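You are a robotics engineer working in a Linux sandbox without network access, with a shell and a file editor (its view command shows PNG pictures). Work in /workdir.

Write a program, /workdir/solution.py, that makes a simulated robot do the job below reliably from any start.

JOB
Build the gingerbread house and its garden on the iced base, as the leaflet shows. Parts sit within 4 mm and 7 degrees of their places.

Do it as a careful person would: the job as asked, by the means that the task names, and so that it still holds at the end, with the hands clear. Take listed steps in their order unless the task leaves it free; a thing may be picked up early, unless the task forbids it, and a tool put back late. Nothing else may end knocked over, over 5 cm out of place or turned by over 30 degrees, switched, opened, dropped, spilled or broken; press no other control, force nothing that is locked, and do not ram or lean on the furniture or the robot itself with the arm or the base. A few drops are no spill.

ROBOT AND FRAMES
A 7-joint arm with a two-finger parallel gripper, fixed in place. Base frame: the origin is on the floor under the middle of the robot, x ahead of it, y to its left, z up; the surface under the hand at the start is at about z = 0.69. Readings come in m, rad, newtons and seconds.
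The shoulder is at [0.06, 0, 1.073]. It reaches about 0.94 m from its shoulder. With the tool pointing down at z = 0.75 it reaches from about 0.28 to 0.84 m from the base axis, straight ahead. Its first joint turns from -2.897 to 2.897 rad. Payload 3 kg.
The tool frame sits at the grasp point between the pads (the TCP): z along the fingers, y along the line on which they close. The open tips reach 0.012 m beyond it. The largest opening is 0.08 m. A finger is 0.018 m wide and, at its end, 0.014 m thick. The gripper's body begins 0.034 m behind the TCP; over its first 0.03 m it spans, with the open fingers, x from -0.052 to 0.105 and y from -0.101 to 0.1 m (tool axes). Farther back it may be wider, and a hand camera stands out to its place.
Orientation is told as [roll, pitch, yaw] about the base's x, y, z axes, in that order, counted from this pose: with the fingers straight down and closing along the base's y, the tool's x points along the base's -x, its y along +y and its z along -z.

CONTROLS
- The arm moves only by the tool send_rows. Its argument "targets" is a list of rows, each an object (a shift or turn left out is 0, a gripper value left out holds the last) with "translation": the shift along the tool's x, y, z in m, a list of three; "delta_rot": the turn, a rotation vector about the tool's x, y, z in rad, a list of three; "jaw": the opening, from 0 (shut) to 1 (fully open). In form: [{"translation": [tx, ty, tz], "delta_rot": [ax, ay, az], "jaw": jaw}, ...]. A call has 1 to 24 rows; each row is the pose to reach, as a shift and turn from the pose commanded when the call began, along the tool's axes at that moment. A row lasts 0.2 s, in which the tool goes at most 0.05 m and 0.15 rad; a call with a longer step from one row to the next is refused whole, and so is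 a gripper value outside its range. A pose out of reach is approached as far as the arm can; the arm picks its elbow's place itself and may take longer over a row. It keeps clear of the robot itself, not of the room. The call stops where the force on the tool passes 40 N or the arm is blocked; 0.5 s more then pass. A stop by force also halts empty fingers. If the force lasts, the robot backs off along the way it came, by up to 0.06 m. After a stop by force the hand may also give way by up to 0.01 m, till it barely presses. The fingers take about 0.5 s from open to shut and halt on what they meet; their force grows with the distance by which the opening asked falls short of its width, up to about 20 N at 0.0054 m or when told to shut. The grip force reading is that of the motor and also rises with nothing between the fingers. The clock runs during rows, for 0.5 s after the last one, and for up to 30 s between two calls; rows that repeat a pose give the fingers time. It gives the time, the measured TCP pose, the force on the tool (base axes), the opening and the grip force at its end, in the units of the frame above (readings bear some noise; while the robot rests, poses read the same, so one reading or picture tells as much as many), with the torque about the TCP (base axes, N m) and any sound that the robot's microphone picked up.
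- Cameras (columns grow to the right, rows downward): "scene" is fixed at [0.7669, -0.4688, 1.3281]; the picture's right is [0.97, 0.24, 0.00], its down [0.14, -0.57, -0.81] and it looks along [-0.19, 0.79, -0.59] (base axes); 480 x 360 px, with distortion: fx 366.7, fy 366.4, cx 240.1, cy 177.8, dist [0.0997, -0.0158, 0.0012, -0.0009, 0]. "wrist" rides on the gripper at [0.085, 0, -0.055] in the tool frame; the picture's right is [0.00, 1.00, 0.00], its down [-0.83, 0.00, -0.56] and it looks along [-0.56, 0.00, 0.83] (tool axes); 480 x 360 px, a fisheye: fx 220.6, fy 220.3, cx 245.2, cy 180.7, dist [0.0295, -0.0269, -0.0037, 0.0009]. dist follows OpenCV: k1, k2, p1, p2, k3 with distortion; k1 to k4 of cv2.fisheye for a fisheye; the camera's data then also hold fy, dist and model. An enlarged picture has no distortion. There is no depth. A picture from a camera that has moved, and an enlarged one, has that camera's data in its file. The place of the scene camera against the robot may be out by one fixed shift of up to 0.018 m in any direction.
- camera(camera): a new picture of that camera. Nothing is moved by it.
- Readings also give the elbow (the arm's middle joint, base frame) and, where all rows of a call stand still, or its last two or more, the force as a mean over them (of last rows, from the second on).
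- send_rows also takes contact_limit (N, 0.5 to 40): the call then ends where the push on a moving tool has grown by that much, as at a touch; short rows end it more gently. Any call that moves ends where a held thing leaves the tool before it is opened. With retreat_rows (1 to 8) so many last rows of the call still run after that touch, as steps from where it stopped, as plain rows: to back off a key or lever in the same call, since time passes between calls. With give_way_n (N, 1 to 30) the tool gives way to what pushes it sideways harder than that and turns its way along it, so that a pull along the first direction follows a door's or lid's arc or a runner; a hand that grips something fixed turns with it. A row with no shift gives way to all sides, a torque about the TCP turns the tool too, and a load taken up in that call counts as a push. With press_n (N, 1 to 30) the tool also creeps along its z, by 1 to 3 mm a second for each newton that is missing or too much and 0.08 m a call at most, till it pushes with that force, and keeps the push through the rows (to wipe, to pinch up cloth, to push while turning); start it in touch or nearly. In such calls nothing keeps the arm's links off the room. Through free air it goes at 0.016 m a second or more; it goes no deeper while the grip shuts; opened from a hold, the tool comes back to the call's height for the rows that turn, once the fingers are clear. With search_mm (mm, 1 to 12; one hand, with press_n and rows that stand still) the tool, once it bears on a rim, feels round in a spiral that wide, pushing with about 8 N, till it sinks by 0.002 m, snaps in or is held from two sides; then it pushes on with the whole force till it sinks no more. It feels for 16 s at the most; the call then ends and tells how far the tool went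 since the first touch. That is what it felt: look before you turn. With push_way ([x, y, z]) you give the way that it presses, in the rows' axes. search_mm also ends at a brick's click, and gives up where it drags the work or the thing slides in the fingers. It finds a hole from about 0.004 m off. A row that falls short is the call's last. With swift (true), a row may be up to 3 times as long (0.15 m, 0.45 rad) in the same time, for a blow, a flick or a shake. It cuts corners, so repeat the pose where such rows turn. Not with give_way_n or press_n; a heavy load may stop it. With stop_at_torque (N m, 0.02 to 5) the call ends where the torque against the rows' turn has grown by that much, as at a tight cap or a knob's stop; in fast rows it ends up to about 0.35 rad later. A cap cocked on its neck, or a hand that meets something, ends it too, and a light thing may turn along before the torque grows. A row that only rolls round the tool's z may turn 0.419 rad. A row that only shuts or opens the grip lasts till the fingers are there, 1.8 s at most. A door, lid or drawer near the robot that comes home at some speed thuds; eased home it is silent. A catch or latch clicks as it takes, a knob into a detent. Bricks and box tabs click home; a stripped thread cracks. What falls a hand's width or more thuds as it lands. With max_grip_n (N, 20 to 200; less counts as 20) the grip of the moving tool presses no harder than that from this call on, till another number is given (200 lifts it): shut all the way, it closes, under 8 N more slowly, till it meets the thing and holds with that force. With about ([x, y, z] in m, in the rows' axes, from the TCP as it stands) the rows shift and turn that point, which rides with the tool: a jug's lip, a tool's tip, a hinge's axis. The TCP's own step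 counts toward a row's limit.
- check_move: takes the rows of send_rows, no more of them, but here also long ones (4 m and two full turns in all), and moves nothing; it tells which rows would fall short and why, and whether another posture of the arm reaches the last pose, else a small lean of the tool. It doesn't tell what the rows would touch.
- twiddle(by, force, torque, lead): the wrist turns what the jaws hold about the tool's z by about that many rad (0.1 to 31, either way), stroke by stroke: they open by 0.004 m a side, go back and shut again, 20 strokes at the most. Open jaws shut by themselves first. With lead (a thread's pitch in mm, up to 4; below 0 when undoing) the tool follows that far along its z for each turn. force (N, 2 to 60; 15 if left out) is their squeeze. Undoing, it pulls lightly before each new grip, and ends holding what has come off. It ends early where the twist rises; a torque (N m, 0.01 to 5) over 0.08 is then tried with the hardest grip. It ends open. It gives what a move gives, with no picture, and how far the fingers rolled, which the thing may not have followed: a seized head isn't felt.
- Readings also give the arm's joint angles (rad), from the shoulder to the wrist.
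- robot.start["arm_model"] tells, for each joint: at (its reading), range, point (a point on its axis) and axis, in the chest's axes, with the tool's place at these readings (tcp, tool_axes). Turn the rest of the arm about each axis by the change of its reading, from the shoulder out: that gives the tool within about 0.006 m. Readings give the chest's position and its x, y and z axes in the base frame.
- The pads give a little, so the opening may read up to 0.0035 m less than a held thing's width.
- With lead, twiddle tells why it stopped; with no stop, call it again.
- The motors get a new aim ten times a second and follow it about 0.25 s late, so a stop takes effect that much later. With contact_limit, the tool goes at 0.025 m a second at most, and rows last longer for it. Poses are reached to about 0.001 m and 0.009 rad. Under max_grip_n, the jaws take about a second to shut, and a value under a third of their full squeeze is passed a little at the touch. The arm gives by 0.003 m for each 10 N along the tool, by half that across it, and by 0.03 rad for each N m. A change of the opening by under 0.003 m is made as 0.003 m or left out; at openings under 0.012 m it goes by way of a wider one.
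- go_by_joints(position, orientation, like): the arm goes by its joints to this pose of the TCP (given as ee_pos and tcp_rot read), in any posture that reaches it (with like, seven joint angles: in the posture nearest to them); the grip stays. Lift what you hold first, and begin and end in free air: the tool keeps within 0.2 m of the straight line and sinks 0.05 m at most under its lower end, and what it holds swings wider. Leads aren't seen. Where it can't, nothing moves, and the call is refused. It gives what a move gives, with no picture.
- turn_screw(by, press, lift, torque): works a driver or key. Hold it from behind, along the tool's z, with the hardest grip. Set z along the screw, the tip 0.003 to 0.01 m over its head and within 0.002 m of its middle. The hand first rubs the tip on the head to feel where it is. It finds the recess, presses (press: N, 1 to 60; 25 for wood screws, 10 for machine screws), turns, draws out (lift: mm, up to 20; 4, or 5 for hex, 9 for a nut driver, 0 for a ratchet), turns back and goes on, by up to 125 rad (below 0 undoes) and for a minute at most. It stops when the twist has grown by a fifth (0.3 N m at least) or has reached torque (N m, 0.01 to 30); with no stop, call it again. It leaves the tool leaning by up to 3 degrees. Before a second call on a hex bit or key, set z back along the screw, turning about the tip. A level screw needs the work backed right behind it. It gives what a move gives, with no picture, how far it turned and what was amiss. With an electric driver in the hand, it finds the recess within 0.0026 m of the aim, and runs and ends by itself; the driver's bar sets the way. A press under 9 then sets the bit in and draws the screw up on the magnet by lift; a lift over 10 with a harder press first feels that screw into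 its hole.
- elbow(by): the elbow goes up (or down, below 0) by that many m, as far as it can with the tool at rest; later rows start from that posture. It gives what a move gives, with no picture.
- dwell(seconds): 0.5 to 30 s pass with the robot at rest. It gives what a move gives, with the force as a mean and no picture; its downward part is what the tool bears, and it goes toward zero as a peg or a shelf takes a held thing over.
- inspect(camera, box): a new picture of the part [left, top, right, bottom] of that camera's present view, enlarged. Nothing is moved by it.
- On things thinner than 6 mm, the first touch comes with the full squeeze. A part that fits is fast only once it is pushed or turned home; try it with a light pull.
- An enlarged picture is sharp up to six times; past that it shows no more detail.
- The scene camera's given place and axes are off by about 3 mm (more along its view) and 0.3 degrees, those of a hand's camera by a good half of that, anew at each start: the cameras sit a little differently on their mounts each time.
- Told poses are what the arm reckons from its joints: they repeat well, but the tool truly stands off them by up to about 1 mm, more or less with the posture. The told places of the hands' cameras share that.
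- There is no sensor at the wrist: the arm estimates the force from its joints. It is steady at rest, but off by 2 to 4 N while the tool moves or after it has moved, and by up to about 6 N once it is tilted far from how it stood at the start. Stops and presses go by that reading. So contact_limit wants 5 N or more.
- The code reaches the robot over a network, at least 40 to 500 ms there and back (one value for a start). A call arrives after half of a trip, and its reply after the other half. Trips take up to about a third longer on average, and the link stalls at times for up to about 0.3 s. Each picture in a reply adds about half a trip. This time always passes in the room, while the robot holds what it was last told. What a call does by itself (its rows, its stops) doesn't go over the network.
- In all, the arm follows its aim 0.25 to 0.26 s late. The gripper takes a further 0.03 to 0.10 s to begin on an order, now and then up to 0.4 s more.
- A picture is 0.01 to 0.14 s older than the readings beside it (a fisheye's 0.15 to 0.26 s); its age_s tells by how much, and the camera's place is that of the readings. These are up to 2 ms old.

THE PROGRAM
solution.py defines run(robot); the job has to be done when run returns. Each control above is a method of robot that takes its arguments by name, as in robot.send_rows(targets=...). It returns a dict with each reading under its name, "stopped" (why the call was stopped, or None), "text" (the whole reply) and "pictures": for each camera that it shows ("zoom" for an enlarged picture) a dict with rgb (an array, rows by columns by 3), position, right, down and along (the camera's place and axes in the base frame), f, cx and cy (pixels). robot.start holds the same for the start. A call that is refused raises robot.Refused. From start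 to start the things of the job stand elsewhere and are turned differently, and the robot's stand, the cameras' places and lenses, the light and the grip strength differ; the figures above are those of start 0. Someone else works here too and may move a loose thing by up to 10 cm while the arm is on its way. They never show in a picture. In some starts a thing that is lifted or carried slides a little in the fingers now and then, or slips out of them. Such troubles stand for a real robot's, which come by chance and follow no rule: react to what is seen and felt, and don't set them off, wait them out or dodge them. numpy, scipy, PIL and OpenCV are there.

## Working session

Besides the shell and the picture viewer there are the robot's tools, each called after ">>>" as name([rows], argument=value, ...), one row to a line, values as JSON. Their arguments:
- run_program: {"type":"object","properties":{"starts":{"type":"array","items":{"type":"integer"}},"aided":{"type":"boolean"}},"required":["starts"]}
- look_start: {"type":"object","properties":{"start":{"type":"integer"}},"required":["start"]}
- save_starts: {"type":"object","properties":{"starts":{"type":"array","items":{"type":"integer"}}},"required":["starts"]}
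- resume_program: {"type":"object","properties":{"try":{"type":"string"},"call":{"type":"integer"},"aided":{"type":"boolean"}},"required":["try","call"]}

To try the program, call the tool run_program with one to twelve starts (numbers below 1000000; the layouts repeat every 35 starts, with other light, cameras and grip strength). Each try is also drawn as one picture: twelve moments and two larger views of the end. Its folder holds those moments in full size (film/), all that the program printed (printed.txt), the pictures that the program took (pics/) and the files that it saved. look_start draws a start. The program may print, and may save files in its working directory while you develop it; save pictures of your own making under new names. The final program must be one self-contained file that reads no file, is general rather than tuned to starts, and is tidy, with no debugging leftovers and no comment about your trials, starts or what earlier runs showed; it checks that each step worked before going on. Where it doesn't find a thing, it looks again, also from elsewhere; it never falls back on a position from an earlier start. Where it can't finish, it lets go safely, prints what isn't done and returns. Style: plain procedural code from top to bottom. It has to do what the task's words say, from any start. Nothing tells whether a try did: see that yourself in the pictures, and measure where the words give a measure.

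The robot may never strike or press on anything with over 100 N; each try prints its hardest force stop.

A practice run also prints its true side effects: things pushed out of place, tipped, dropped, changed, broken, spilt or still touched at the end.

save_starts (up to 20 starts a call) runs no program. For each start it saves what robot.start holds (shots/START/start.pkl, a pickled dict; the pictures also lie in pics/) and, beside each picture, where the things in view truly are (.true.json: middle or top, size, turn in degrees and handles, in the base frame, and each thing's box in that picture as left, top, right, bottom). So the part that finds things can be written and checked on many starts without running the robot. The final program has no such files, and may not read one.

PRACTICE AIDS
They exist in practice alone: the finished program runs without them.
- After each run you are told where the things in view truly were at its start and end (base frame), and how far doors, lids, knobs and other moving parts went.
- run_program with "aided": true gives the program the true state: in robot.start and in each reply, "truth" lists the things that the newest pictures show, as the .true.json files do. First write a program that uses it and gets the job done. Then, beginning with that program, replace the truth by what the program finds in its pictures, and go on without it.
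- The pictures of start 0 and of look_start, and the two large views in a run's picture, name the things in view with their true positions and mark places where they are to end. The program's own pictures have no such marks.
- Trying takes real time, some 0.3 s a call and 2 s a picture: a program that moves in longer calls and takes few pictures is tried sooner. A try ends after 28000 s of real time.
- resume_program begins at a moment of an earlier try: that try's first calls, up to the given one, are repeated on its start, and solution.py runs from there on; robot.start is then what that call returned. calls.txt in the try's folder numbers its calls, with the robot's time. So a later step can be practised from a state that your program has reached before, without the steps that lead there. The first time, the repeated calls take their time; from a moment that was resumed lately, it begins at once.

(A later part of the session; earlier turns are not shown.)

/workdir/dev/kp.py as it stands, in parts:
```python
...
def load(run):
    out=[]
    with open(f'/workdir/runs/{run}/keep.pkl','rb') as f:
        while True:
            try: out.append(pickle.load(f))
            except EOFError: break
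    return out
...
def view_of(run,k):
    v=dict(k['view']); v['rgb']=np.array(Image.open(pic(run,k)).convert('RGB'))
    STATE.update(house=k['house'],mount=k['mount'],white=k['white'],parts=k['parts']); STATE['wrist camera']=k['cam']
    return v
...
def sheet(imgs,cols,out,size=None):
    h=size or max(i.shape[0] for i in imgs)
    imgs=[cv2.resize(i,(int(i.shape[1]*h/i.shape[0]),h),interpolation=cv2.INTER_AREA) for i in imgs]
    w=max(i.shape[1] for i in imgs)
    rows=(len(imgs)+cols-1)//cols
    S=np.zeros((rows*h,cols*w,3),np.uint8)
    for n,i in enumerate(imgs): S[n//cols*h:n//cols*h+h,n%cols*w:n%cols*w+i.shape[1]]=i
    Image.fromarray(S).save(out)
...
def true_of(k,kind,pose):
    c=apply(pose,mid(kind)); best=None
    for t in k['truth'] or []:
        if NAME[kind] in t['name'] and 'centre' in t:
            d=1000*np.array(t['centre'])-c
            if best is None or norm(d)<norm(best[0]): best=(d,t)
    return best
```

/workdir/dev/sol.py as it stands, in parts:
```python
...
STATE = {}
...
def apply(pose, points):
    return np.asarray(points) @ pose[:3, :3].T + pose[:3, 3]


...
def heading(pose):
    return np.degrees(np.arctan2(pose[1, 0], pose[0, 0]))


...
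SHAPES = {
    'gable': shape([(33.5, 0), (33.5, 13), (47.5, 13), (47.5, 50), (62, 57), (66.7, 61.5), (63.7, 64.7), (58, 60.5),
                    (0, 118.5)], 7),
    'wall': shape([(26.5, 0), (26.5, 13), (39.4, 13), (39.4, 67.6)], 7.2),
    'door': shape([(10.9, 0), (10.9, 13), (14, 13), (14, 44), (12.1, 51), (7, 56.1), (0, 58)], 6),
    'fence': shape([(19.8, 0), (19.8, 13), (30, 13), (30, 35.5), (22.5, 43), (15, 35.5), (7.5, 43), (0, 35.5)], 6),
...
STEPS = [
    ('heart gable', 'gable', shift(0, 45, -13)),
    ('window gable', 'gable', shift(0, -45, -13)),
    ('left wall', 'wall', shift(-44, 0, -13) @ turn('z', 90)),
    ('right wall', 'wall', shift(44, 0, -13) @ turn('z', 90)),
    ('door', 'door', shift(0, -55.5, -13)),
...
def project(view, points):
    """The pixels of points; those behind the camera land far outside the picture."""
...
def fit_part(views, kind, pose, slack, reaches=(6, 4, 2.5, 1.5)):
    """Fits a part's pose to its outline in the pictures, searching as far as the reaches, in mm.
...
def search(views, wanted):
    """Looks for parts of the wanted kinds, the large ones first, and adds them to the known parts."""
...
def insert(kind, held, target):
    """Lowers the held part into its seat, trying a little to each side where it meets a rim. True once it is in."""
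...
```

View /tmp/c.png

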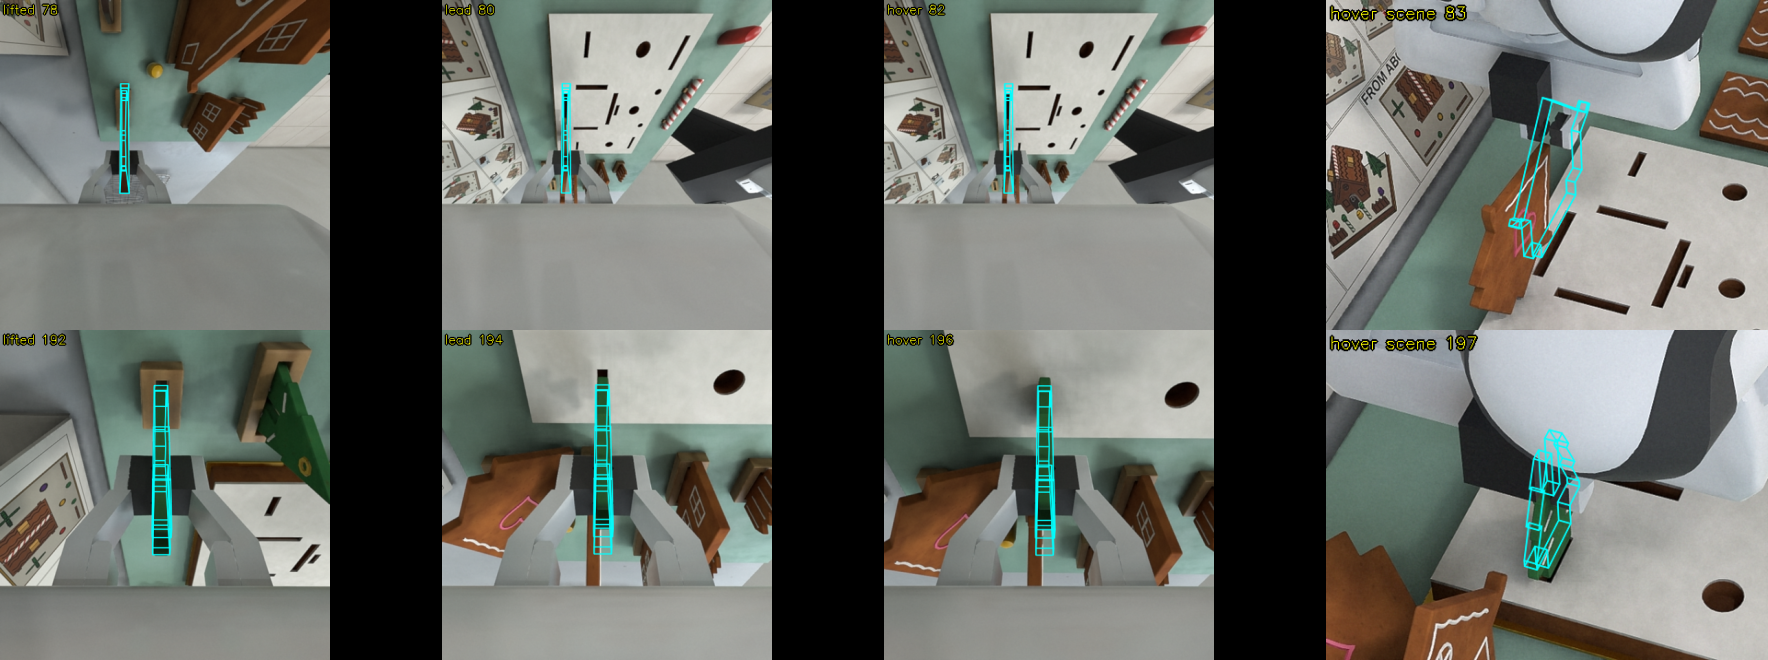

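```bash
cd /workdir && for s in 4 6 7; do echo "== $s"; grep -B7 GONE runs/013_start$s/log.txt | cut -c1-170; done; echo == 3; sed -n '/===== door/,/===== left tree foot/p' runs/013_start3/log.txt | cut -c1-190 | tail -22; echo == 13;  sed -n '/===== right tree foot/,/===== left tree top/p' runs/013_start13/log.txt | cut -c1-190 | tail -8; cat > /tmp/m.py <<'E'
import sys,resource,time; sys.path.insert(0,'/workdir/dev')
from kp import *
run='013_start10'
K=load(run)
vs=[view_of(run,k) for k in K if k['label']=='survey']
STATE['parts']=[]; STATE['verbose']=1
t=time.time()
search(vs,[k for _,k,_ in STEPS])
print(time.time()-t,resource.getrusage(resource.RUSAGE_SELF).ru_maxrss/1e3,'MB')
E
python3 /tmp/m.py 2>&1 | tail -6
```

```text
== 4
plan 4.3 40 18 10 room 10.0 10.0
  #557 check: would fall short: row 1, 2, 3, 4, 5, 6, 7, 8 (row 1: joint 5, 6 at its end (1 is at the shoulder); short by 0.077 m and 
plan 4.3 40 17 9 room 10.0 10.0
  #558 check: would fall short: row 1, 2, 3, 4, 5, 6, 7, 8 (row 1: joint 5, 6 at its end (1 is at the shoulder); short by 0.076 m and 
===== left fence 0 586.9
plan 3.2 5 1 1 room 10.0 8.1
  #562 send_rows: None {'out of reach, approached as far as the arm can': "row 11 (row 11: the arm would meet the robot's body; short by 0.022 m and 0.122 rad)"}
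GONE
== 6
  #437 check: would fall short: row 2, 3 (row 2: joint 5, 6 at its end (1 is at the shoulder); short by 0.094 m and 0.89 rad; another 
  #438 check: would fall short: row 2, 3 (row 2: joint 5, 6 at its end (1 is at the shoulder); short by 0.07 m and 0.628 rad; another 
  #439 check: would fall short: row 2, 3 (row 2: joint 5, 6 at its end (1 is at the shoulder); short by 0.089 m and 0.838 rad; another
  #440 check: would fall short: row 2, 3 (row 2: joint 5, 6 at its end (1 is at the shoulder); short by 0.088 m and 0.838 rad; another
  #441 check: would fall short: row 2, 3 (row 2: joint 5, 6 at its end (1 is at the shoulder); short by 0.077 m and 0.698 rad; another
  #442 check: would fall short: row 2, 3 (row 2: joint 5, 6 at its end (1 is at the shoulder); short by 0.093 m and 0.89 rad; another 
  #445 send_rows: None {'out of reach, approached as far as the arm can': 'row 3 (row 3: joint 6, 7 at its end (1 is at the shoulder); short by 0.014 m and 0.122 rad)'}
GONE
== 7
plan 25.1 19 12 18 room 10.0 8.0
  #435 check: would fall short: row 1, 2, 3, 4, 5 (row 1: joint 4, 6 at its end (1 is at the shoulder); short by 0.146 m and 0.384 rad
plan 25.5 19 13 18 room 10.0 8.0
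  #437 check: would fall short: row 1 (row 1: joint 5, 6 at its end (1 is at the shoulder); short by 0.177 m and 0.559 rad; another po
  #438 check: would fall short: row 1 (row 1: joint 5, 6 at its end (1 is at the shoulder); short by 0.1 m and 0.349 rad; another post
  #439 check: would fall short: row 1 (row 1: joint 5, 6 at its end (1 is at the shoulder); short by 0.024 m and 0.07 rad; another pos
  #442 send_rows: None {'out of reach, approached as far as the arm can': 'row 7 (row 7: joint 6, 7 at its end (1 is at the shoulder); short by 0.007 m and 0.105 rad)'}
GONE
== 3
look 0.65 [ 0.84  1.98  0.   -0.   -0.   90.  ]
plan 9.9 22 0 1 room 10.0 8.2
spots [462. 526. 739. 226.  30.] [491. 264. 744. 225.  30.]
grip [-0.3   0.09  0.66 -1.   -6.    3.  ] 26.599999999999998 18.1 [1.0, -1.5, 1.4] [0.489, 0.908, 0.344, 1.77, -1.758, 0.194, -1.592]
carried True 26.599999999999998 [-0.414, 0.716, 0.712, 2.283, -2.452, 0.182, -1.422]
hover True [-0.34  0.06 21.7   3.    3.   -3.  ] [-0.5, -1.1, 0.5]
  #216 send_rows: stopped in row 6: the force on the tool changed by as much a {}
insert (0, 0) [ 0.51 -1.05 12.8   3.    3.   -3.  ] True [0.2, -0.9, 2.2] [0.12, 0.02, 0.18] 26.599999999999998
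  #219 send_rows: stopped in row 6: the force on the tool changed by as much a {}
insert (0, 1) [-0.27  0.86 12.4   3.    3.   -3.  ] True [1.0, -0.9, 3.2] [-0.03, 0.13, 0.27] 26.599999999999998
  #225 send_rows: stopped in row 6: the force on the tool changed by as much a {}
insert (0, -1) [ 0.11  0.15 12.5   3.   -6.   -0.  ] True [-0.3, -0.5, 1.7] [0.16, 0.05, 0.2] 26.599999999999998
  #229 send_rows: stopped in row 5: the force on the tool changed by as much a {}
insert (1.5, 0) [ 1.95  0.22 12.6   3.   -5.   -1.  ] True [1.9, -0.8, 1.8] [0.24, 0.15, 0.37] 26.599999999999998
  #235 send_rows: stopped in row 4: the force on the tool changed by as much a {}
insert (-1.5, 0) [-1.26  0.58 12.6   3.    7.   -1.  ] True [-0.1, -0.9, 1.8] [0.19, 0.04, 0.04] 26.599999999999998
  #241 send_rows: stopped in row 7: the force on the tool changed by as much a {}
insert (3, 0) [ 2.72  0.01 12.6   3.   -5.   -1.  ] True [-0.6, -1.6, 2.0] [0.28, 0.0, 0.2] 26.599999999999998
  #247 send_rows: stopped in row 6: the force on the tool changed by as much a {}
insert (-3, 0) [-3.09  0.16 12.4   3.    3.   -2.  ] True [2.2, -0.4, 1.8] [0.09, 0.08, 0.23] 26.599999999999998
base [-3.42 -2.02  0.    0.    0.   -3.  ] 277 297
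===== left tree foot 0 348.5
== 13
  #276 check: would fall short: row 3, 4, 5, 6, 7, 8 (row 3: the arm is stretched; short by 0.089 m and 2.915 rad; another posture of 
plan 13.8 32 1 0 room 5.5 7.1
  #277 check: would fall short: row 4, 5, 6, 7 (row 4: the arm is stretched; short by 0.026 m and 0.384 rad; another posture of the ar
plan 15.0 37 0 1 room 5.5 7.1
  #278 check: would fall short: row 3, 4, 5, 6 (row 3: joint 7 at its end (1 is at the shoulder); short by 0.038 m and 1.204 rad; anot
plan 13.9 40 0 0 room 9.0 5.1
  #279 check: would fall short: row 3, 4, 5, 6, 7 (row 3: joint 7 at its end (1 is at the shoulder); short by 0.037 m and 1.222 rad; a
===== left tree top 0 415.8
ridge stick [0.97, 0.5, 0.49, 0.27]
post [0.84, 0.81]
red gumdrop [0.93]
yellow gumdrop [0.93]
purple gumdrop [0.92]
12.190468311309814 458.408 MB
```

```bash
cd /workdir && python3 - <<'E'
import sys; sys.path.insert(0,'dev')
from kp import *
run='013_start11'
K=load(run); rows={'lifted':[],'lead':[],'hover':[]}; seen=[]
for k in K:
    if k['label'] in rows:
        v=view_of(run,k); pose=v['tool']@k['held']
        px=project(v,apply(pose,SHAPES[k['kind']]['edges']))
        lo,hi=px.min(0),px.max(0); c=(lo+hi)/2; h=max((hi-lo)[1]*.62,(hi-lo)[0]*.6)
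        s=360/(2*h); M=np.array([[s,0,55-c[0]*s],[0,s,180-c[1]*s]])
        im=cv2.warpAffine(v['rgb'],M,(110,360),flags=cv2.INTER_CUBIC)
        for y in (lo[1],hi[1]):
            y=int(round(y*s+M[1,2])); im[y,:12]=(255,255,0); im[y,-12:]=(255,255,0)
        rows[k['label']].append(im)
sheet(rows['lifted']+rows['lead']+rows['hover'],len(rows['hover']),'/tmp/a.png',360)
E
```

```text
(no output)
```

View /tmp/a.png

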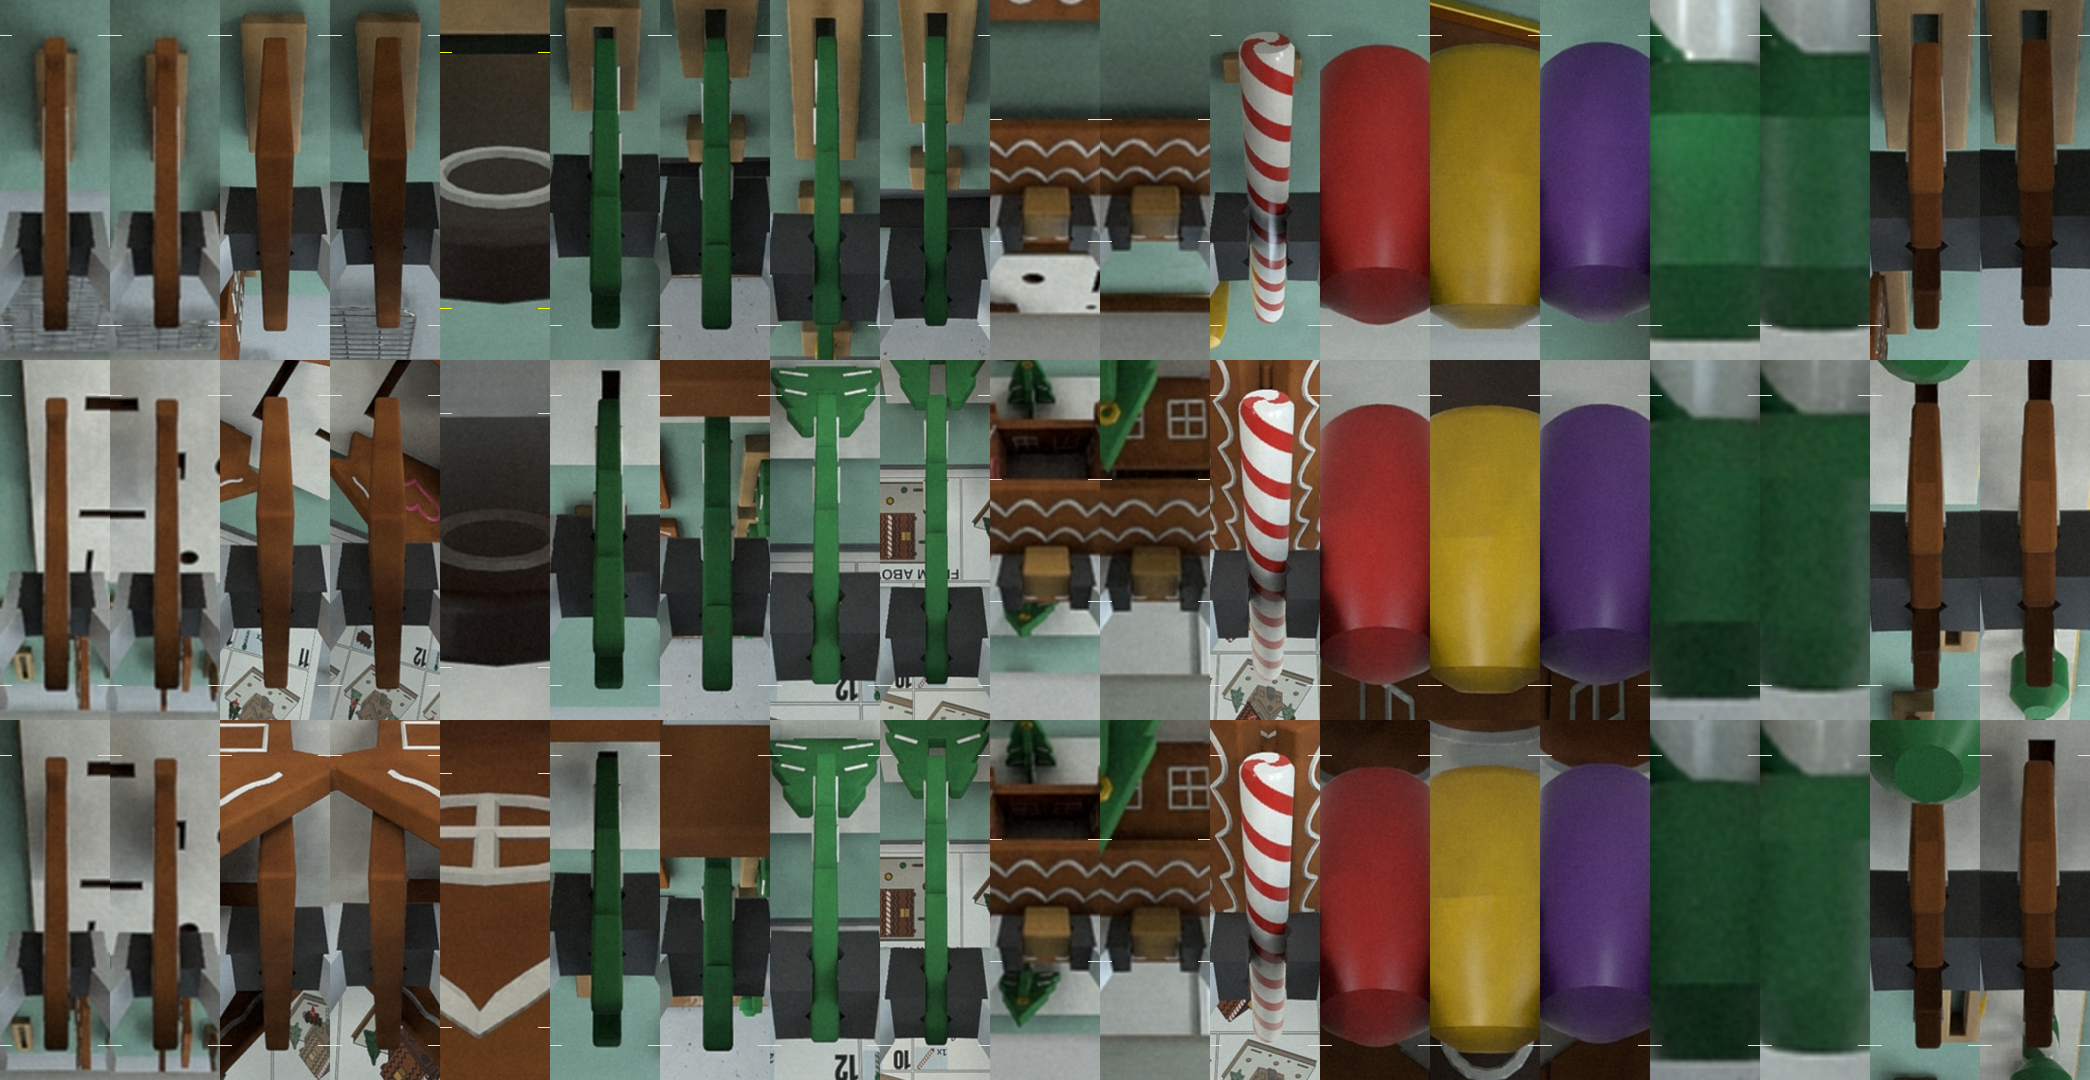

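```bash
cd /workdir; cat > dev/t10.py <<'E'
import sys; sys.path.insert(0,'/workdir/dev')
from kp import *
import collections
R=collections.defaultdict(list)
for run in sys.argv[1:]:
    run=run.rstrip('/').split('/')[-1]
    K=load(run)
    for i,k in enumerate(K):
        if k['label']=='look':
            kind=k['kind']; v=view_of(run,k)
            p,share=fit_part([v],kind,k['before'],(5,5,0,0,0,200),(6,4,2.5,1.5,1))
            r=true_of(k,kind,p)
            if not r or norm(r[0])>20 or r[1]['tilt']>3: R[kind].append([np.nan]*3+[share]); continue
            e=k['house'][:3,:3].T@r[0]
            dy=(heading(p)-r[1]['yaw']+90)%180-90
            R[kind].append([e[0],e[1],0 if SHAPES[kind]['round'] else dy,share])
for kind,x in R.items():
    x=np.array(x)
    if np.isnan(x[:,0]).all(): x=np.nan_to_num(x)
    print('%-14s n=%2d mean'%(kind,len(x)),np.nanmean(x,0).round(2),'sd',np.nanstd(x,0).round(2),'max',np.nanmax(abs(x[:,:3]),0).round(1),'min share %.2f'%x[:,3].min())
E
python3 dev/t10.py runs/012_start[18] runs/013_start{0,2,3,4,6,7,9,11,12,13}
```

```text
gable          n=24 mean [-0.9   0.06 -0.02  0.97] sd [0.98 0.41 0.08 0.02] max [2.9 1.2 0.2] min share 0.94
wall           n=24 mean [ 0.14  0.17 -0.04  0.99] sd [0.41 0.44 0.08 0.  ] max [0.9 1.1 0.2] min share 0.99
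door           n=12 mean [-0.56 -0.    0.26  0.61] sd [0.69 0.51 0.24 0.05] max [2.  1.1 0.7] min share 0.49
tree foot      n= 9 mean [-0.04  0.03 -0.01  1.  ] sd [0.74 0.73 0.14 0.  ] max [1.4 1.4 0.3] min share 0.99
tree top       n= 9 mean [-0.23 -0.31  0.08  0.94] sd [0.64 0.57 0.4  0.06] max [1.4 1.5 0.7] min share 0.81
roof panel     n=10 mean [-0.05 -0.11 -0.03  1.  ] sd [0.54 0.42 0.07 0.  ] max [0.9 0.8 0.1] min share 1.00
red gumdrop    n= 5 mean [0.06 0.4  0.   0.98] sd [0.45 0.54 0.   0.  ] max [0.7 1.1 0. ] min share 0.98
yellow gumdrop n= 7 mean [0.  0.  0.  0.9] sd [0.  0.  0.  0.1] max [0. 0. 0.] min share 0.73
purple gumdrop n= 7 mean [0.  0.  0.  0.9] sd [0.   0.   0.   0.02] max [0. 0. 0.] min share 0.86
post           n=14 mean [-0.23 -0.52  0.    0.98] sd [0.77 0.48 0.   0.  ] max [1.8 1.5 0. ] min share 0.98
fence          n=21 mean [ 0.21  0.19 -0.05  0.98] sd [0.63 0.59 0.12 0.01] max [1.7 1.3 0.2] min share 0.94
ridge stick    n= 4 mean [0.   0.   0.   0.82] sd [0.   0.   0.   0.02] max [0. 0. 0.] min share 0.79
```

```bash
cd /workdir && ls -la . src dev runs 2>/dev/null | head -120 && wc -l src/*.py && cat mk.sh
```

```text
.:
total 100
drwxr-xr-x  8 agent agent  4096 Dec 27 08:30 .
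drwxr-xr-x 22 root  root   4096 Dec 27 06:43 ..
drwxr-xr-x  2 agent agent  4096 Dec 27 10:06 dev
-rw-r--r--  1 agent agent  1120 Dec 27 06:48 lay.py
-rwxr-xr-x  1 agent agent   482 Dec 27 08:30 mk.sh
-rw-r--r--  1 agent agent   566 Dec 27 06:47 mont.py
drwxr-xr-x  2 agent agent  4096 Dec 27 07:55 pics
drwxr-xr-x 43 agent agent  4096 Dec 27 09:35 runs
drwxr-xr-x 22 agent agent  4096 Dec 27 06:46 shots
-rw-r--r--  1 agent agent 50751 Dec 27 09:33 solution.py
drwxr-xr-x  2 agent agent  4096 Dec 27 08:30 src
drwxr-xr-x  3 agent agent  4096 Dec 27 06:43 start0

dev:
total 188
drwxr-xr-x 2 agent agent  4096 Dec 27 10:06 .
drwxr-xr-x 8 agent agent  4096 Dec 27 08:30 ..
-rw-r--r-- 1 agent agent  2444 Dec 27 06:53 head0.py
-rw-r--r-- 1 agent agent  2963 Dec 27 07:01 head1.py
-rw-r--r-- 1 agent agent  1218 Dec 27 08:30 kit.py
-rw-r--r-- 1 agent agent  2662 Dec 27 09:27 kp.py
-rw-r--r-- 1 agent agent   887 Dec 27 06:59 m1.py
-rw-r--r-- 1 agent agent  4000 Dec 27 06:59 m2.py
-rw-r--r-- 1 agent agent   906 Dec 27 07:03 m3.py
-rw-r--r-- 1 agent agent  1864 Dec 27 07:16 m4.py
-rw-r--r-- 1 agent agent  1144 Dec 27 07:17 m5.py
-rw-r--r-- 1 agent agent   386 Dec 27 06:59 off.py
-rw-r--r-- 1 agent agent  3708 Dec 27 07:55 parts0.pkl
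-rw-r--r-- 1 agent agent  3705 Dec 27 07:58 parts1.pkl
-rw-r--r-- 1 agent agent  3518 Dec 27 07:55 parts4.pkl
-rw-r--r-- 1 agent agent  3910 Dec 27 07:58 parts5.pkl
-rw-r--r-- 1 agent agent  3910 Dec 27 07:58 parts8.pkl
-rw-r--r-- 1 agent agent  3910 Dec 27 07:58 parts9.pkl
-rw-r--r-- 1 agent agent   834 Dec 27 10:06 show.py
-rw-r--r-- 1 agent agent   937 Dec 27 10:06 slips.py
-rw-r--r-- 1 agent agent 48735 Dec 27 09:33 sol.py
-rw-r--r-- 1 agent agent   644 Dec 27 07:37 t1.py
-rw-r--r-- 1 agent agent   948 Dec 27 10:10 t10.py
-rw-r--r-- 1 agent agent  1459 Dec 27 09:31 t11.py
-rw-r--r-- 1 agent agent   627 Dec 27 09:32 t12.py
-rw-r--r-- 1 agent agent   810 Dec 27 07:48 t2.py
-rw-r--r-- 1 agent agent  1578 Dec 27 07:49 t3.py
-rw-r--r-- 1 agent agent  1310 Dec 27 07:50 t4.py
-rw-r--r-- 1 agent agent   885 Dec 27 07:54 t5.py
-rw-r--r-- 1 agent agent   692 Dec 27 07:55 t6.py
-rw-r--r-- 1 agent agent   470 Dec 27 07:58 t7.py
-rw-r--r-- 1 agent agent   884 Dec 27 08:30 t8.py
-rw-r--r-- 1 agent agent  1102 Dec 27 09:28 t9.py
-rw-r--r-- 1 agent agent  2269 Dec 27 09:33 tail_log.py
-rw-r--r-- 1 agent agent  1504 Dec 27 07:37 tail_survey.py
-rw-r--r-- 1 agent agent   432 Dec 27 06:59 x19.npy

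runs:
total 172
drwxr-xr-x 43 agent agent 4096 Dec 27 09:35 .
drwxr-xr-x  8 agent agent 4096 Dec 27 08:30 ..
drwxr-xr-x  3 agent agent 4096 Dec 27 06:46 002_start1
drwxr-xr-x  4 agent agent 4096 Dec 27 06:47 003_start0
drwxr-xr-x  4 agent agent 4096 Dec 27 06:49 004_start0
drwxr-xr-x  4 agent agent 4096 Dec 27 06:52 005_start1
drwxr-xr-x  4 agent agent 4096 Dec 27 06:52 005_start108
drwxr-xr-x  4 agent agent 4096 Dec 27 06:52 005_start12
drwxr-xr-x  4 agent agent 4096 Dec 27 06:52 005_start15
drwxr-xr-x  4 agent agent 4096 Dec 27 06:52 005_start19
drwxr-xr-x  4 agent agent 4096 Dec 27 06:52 005_start2
drwxr-xr-x  4 agent agent 4096 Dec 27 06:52 005_start35
drwxr-xr-x  4 agent agent 4096 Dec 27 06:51 005_start36
drwxr-xr-x  4 agent agent 4096 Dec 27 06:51 005_start4
drwxr-xr-x  4 agent agent 4096 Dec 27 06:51 005_start5
drwxr-xr-x  4 agent agent 4096 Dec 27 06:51 005_start77
drwxr-xr-x  4 agent agent 4096 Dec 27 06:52 005_start9
drwxr-xr-x  4 agent agent 4096 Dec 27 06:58 006_start19
drwxr-xr-x  4 agent agent 4096 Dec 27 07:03 007_start18
drwxr-xr-x  4 agent agent 4096 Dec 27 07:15 008_start18
drwxr-xr-x  4 agent agent 4096 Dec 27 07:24 009_start19
drwxr-xr-x  4 agent agent 4096 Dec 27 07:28 010_start19
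drwxr-xr-x  4 agent agent 4096 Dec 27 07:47 011_start0
drwxr-xr-x  4 agent agent 4096 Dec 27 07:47 011_start1
drwxr-xr-x  4 agent agent 4096 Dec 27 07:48 011_start4
drwxr-xr-x  4 agent agent 4096 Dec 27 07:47 011_start5
drwxr-xr-x  4 agent agent 4096 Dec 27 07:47 011_start8
drwxr-xr-x  4 agent agent 4096 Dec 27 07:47 011_start9
drwxr-xr-x  4 agent agent 4096 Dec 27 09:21 012_start0
drwxr-xr-x  4 agent agent 4096 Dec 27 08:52 012_start1
drwxr-xr-x  4 agent agent 4096 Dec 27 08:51 012_start8
drwxr-xr-x  4 agent agent 4096 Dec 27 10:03 013_start0
drwxr-xr-x  4 agent agent 4096 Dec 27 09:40 013_start10
drwxr-xr-x  4 agent agent 4096 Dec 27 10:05 013_start11
drwxr-xr-x  4 agent agent 4096 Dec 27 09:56 013_start12
drwxr-xr-x  4 agent agent 4096 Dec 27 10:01 013_start13
drwxr-xr-x  4 agent agent 4096 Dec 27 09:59 013_start2
drwxr-xr-x  4 agent agent 4096 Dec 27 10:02 013_start3
drwxr-xr-x  4 agent agent 4096 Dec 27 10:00 013_start4
drwxr-xr-x  4 agent agent 4096 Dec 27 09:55 013_start5
drwxr-xr-x  4 agent agent 4096 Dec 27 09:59 013_start6
drwxr-xr-x  4 agent agent 4096 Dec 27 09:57 013_start7
drwxr-xr-x  4 agent agent 4096 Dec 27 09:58 013_start9

src:
total 68
drwxr-xr-x 2 agent agent  4096 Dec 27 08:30 .
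drwxr-xr-x 8 agent agent  4096 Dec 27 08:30 ..
-rw-r--r-- 1 agent agent  2193 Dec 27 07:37 a_core.py
-rw-r--r-- 1 agent agent  8033 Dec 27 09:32 b_model.py
-rw-r--r-- 1 agent agent  6224 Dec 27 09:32 c_arm.py
-rw-r--r-- 1 agent agent  6906 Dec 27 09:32 d_base.py
-rw-r--r-- 1 agent agent  8624 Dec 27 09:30 e_find.py
-rw-r--r-- 1 agent agent  6399 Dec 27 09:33 f_plan.py
-rw-r--r-- 1 agent agent 10103 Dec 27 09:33 g_job.py
   75 src/a_core.py
  141 src/b_model.py
  142 src/c_arm.py
  133 src/d_base.py
  152 src/e_find.py
  122 src/f_plan.py
  225 src/g_job.py
  990 total
#!/bin/bash
cd /workdir; cat src/*.py dev/tail_log.py > solution.py; cat src/*.py > dev/sol.py; cat >> dev/sol.py <<'X'
np.set_printoptions(suppress=True, linewidth=200, legacy='1.25')
def note(*a):
    if STATE.get('verbose'): print(*a)
def small(T):
    return np.r_[T[:3, 3].round(2), (1e3 * Rotation.from_matrix(T[:3, :3]).as_rotvec()).round(0)]
def keep(*a,**k): pass
X
python3 -m pyflakes solution.py 2>/dev/null; python3 -c "import ast;ast.parse(open('solution.py').read())"
```

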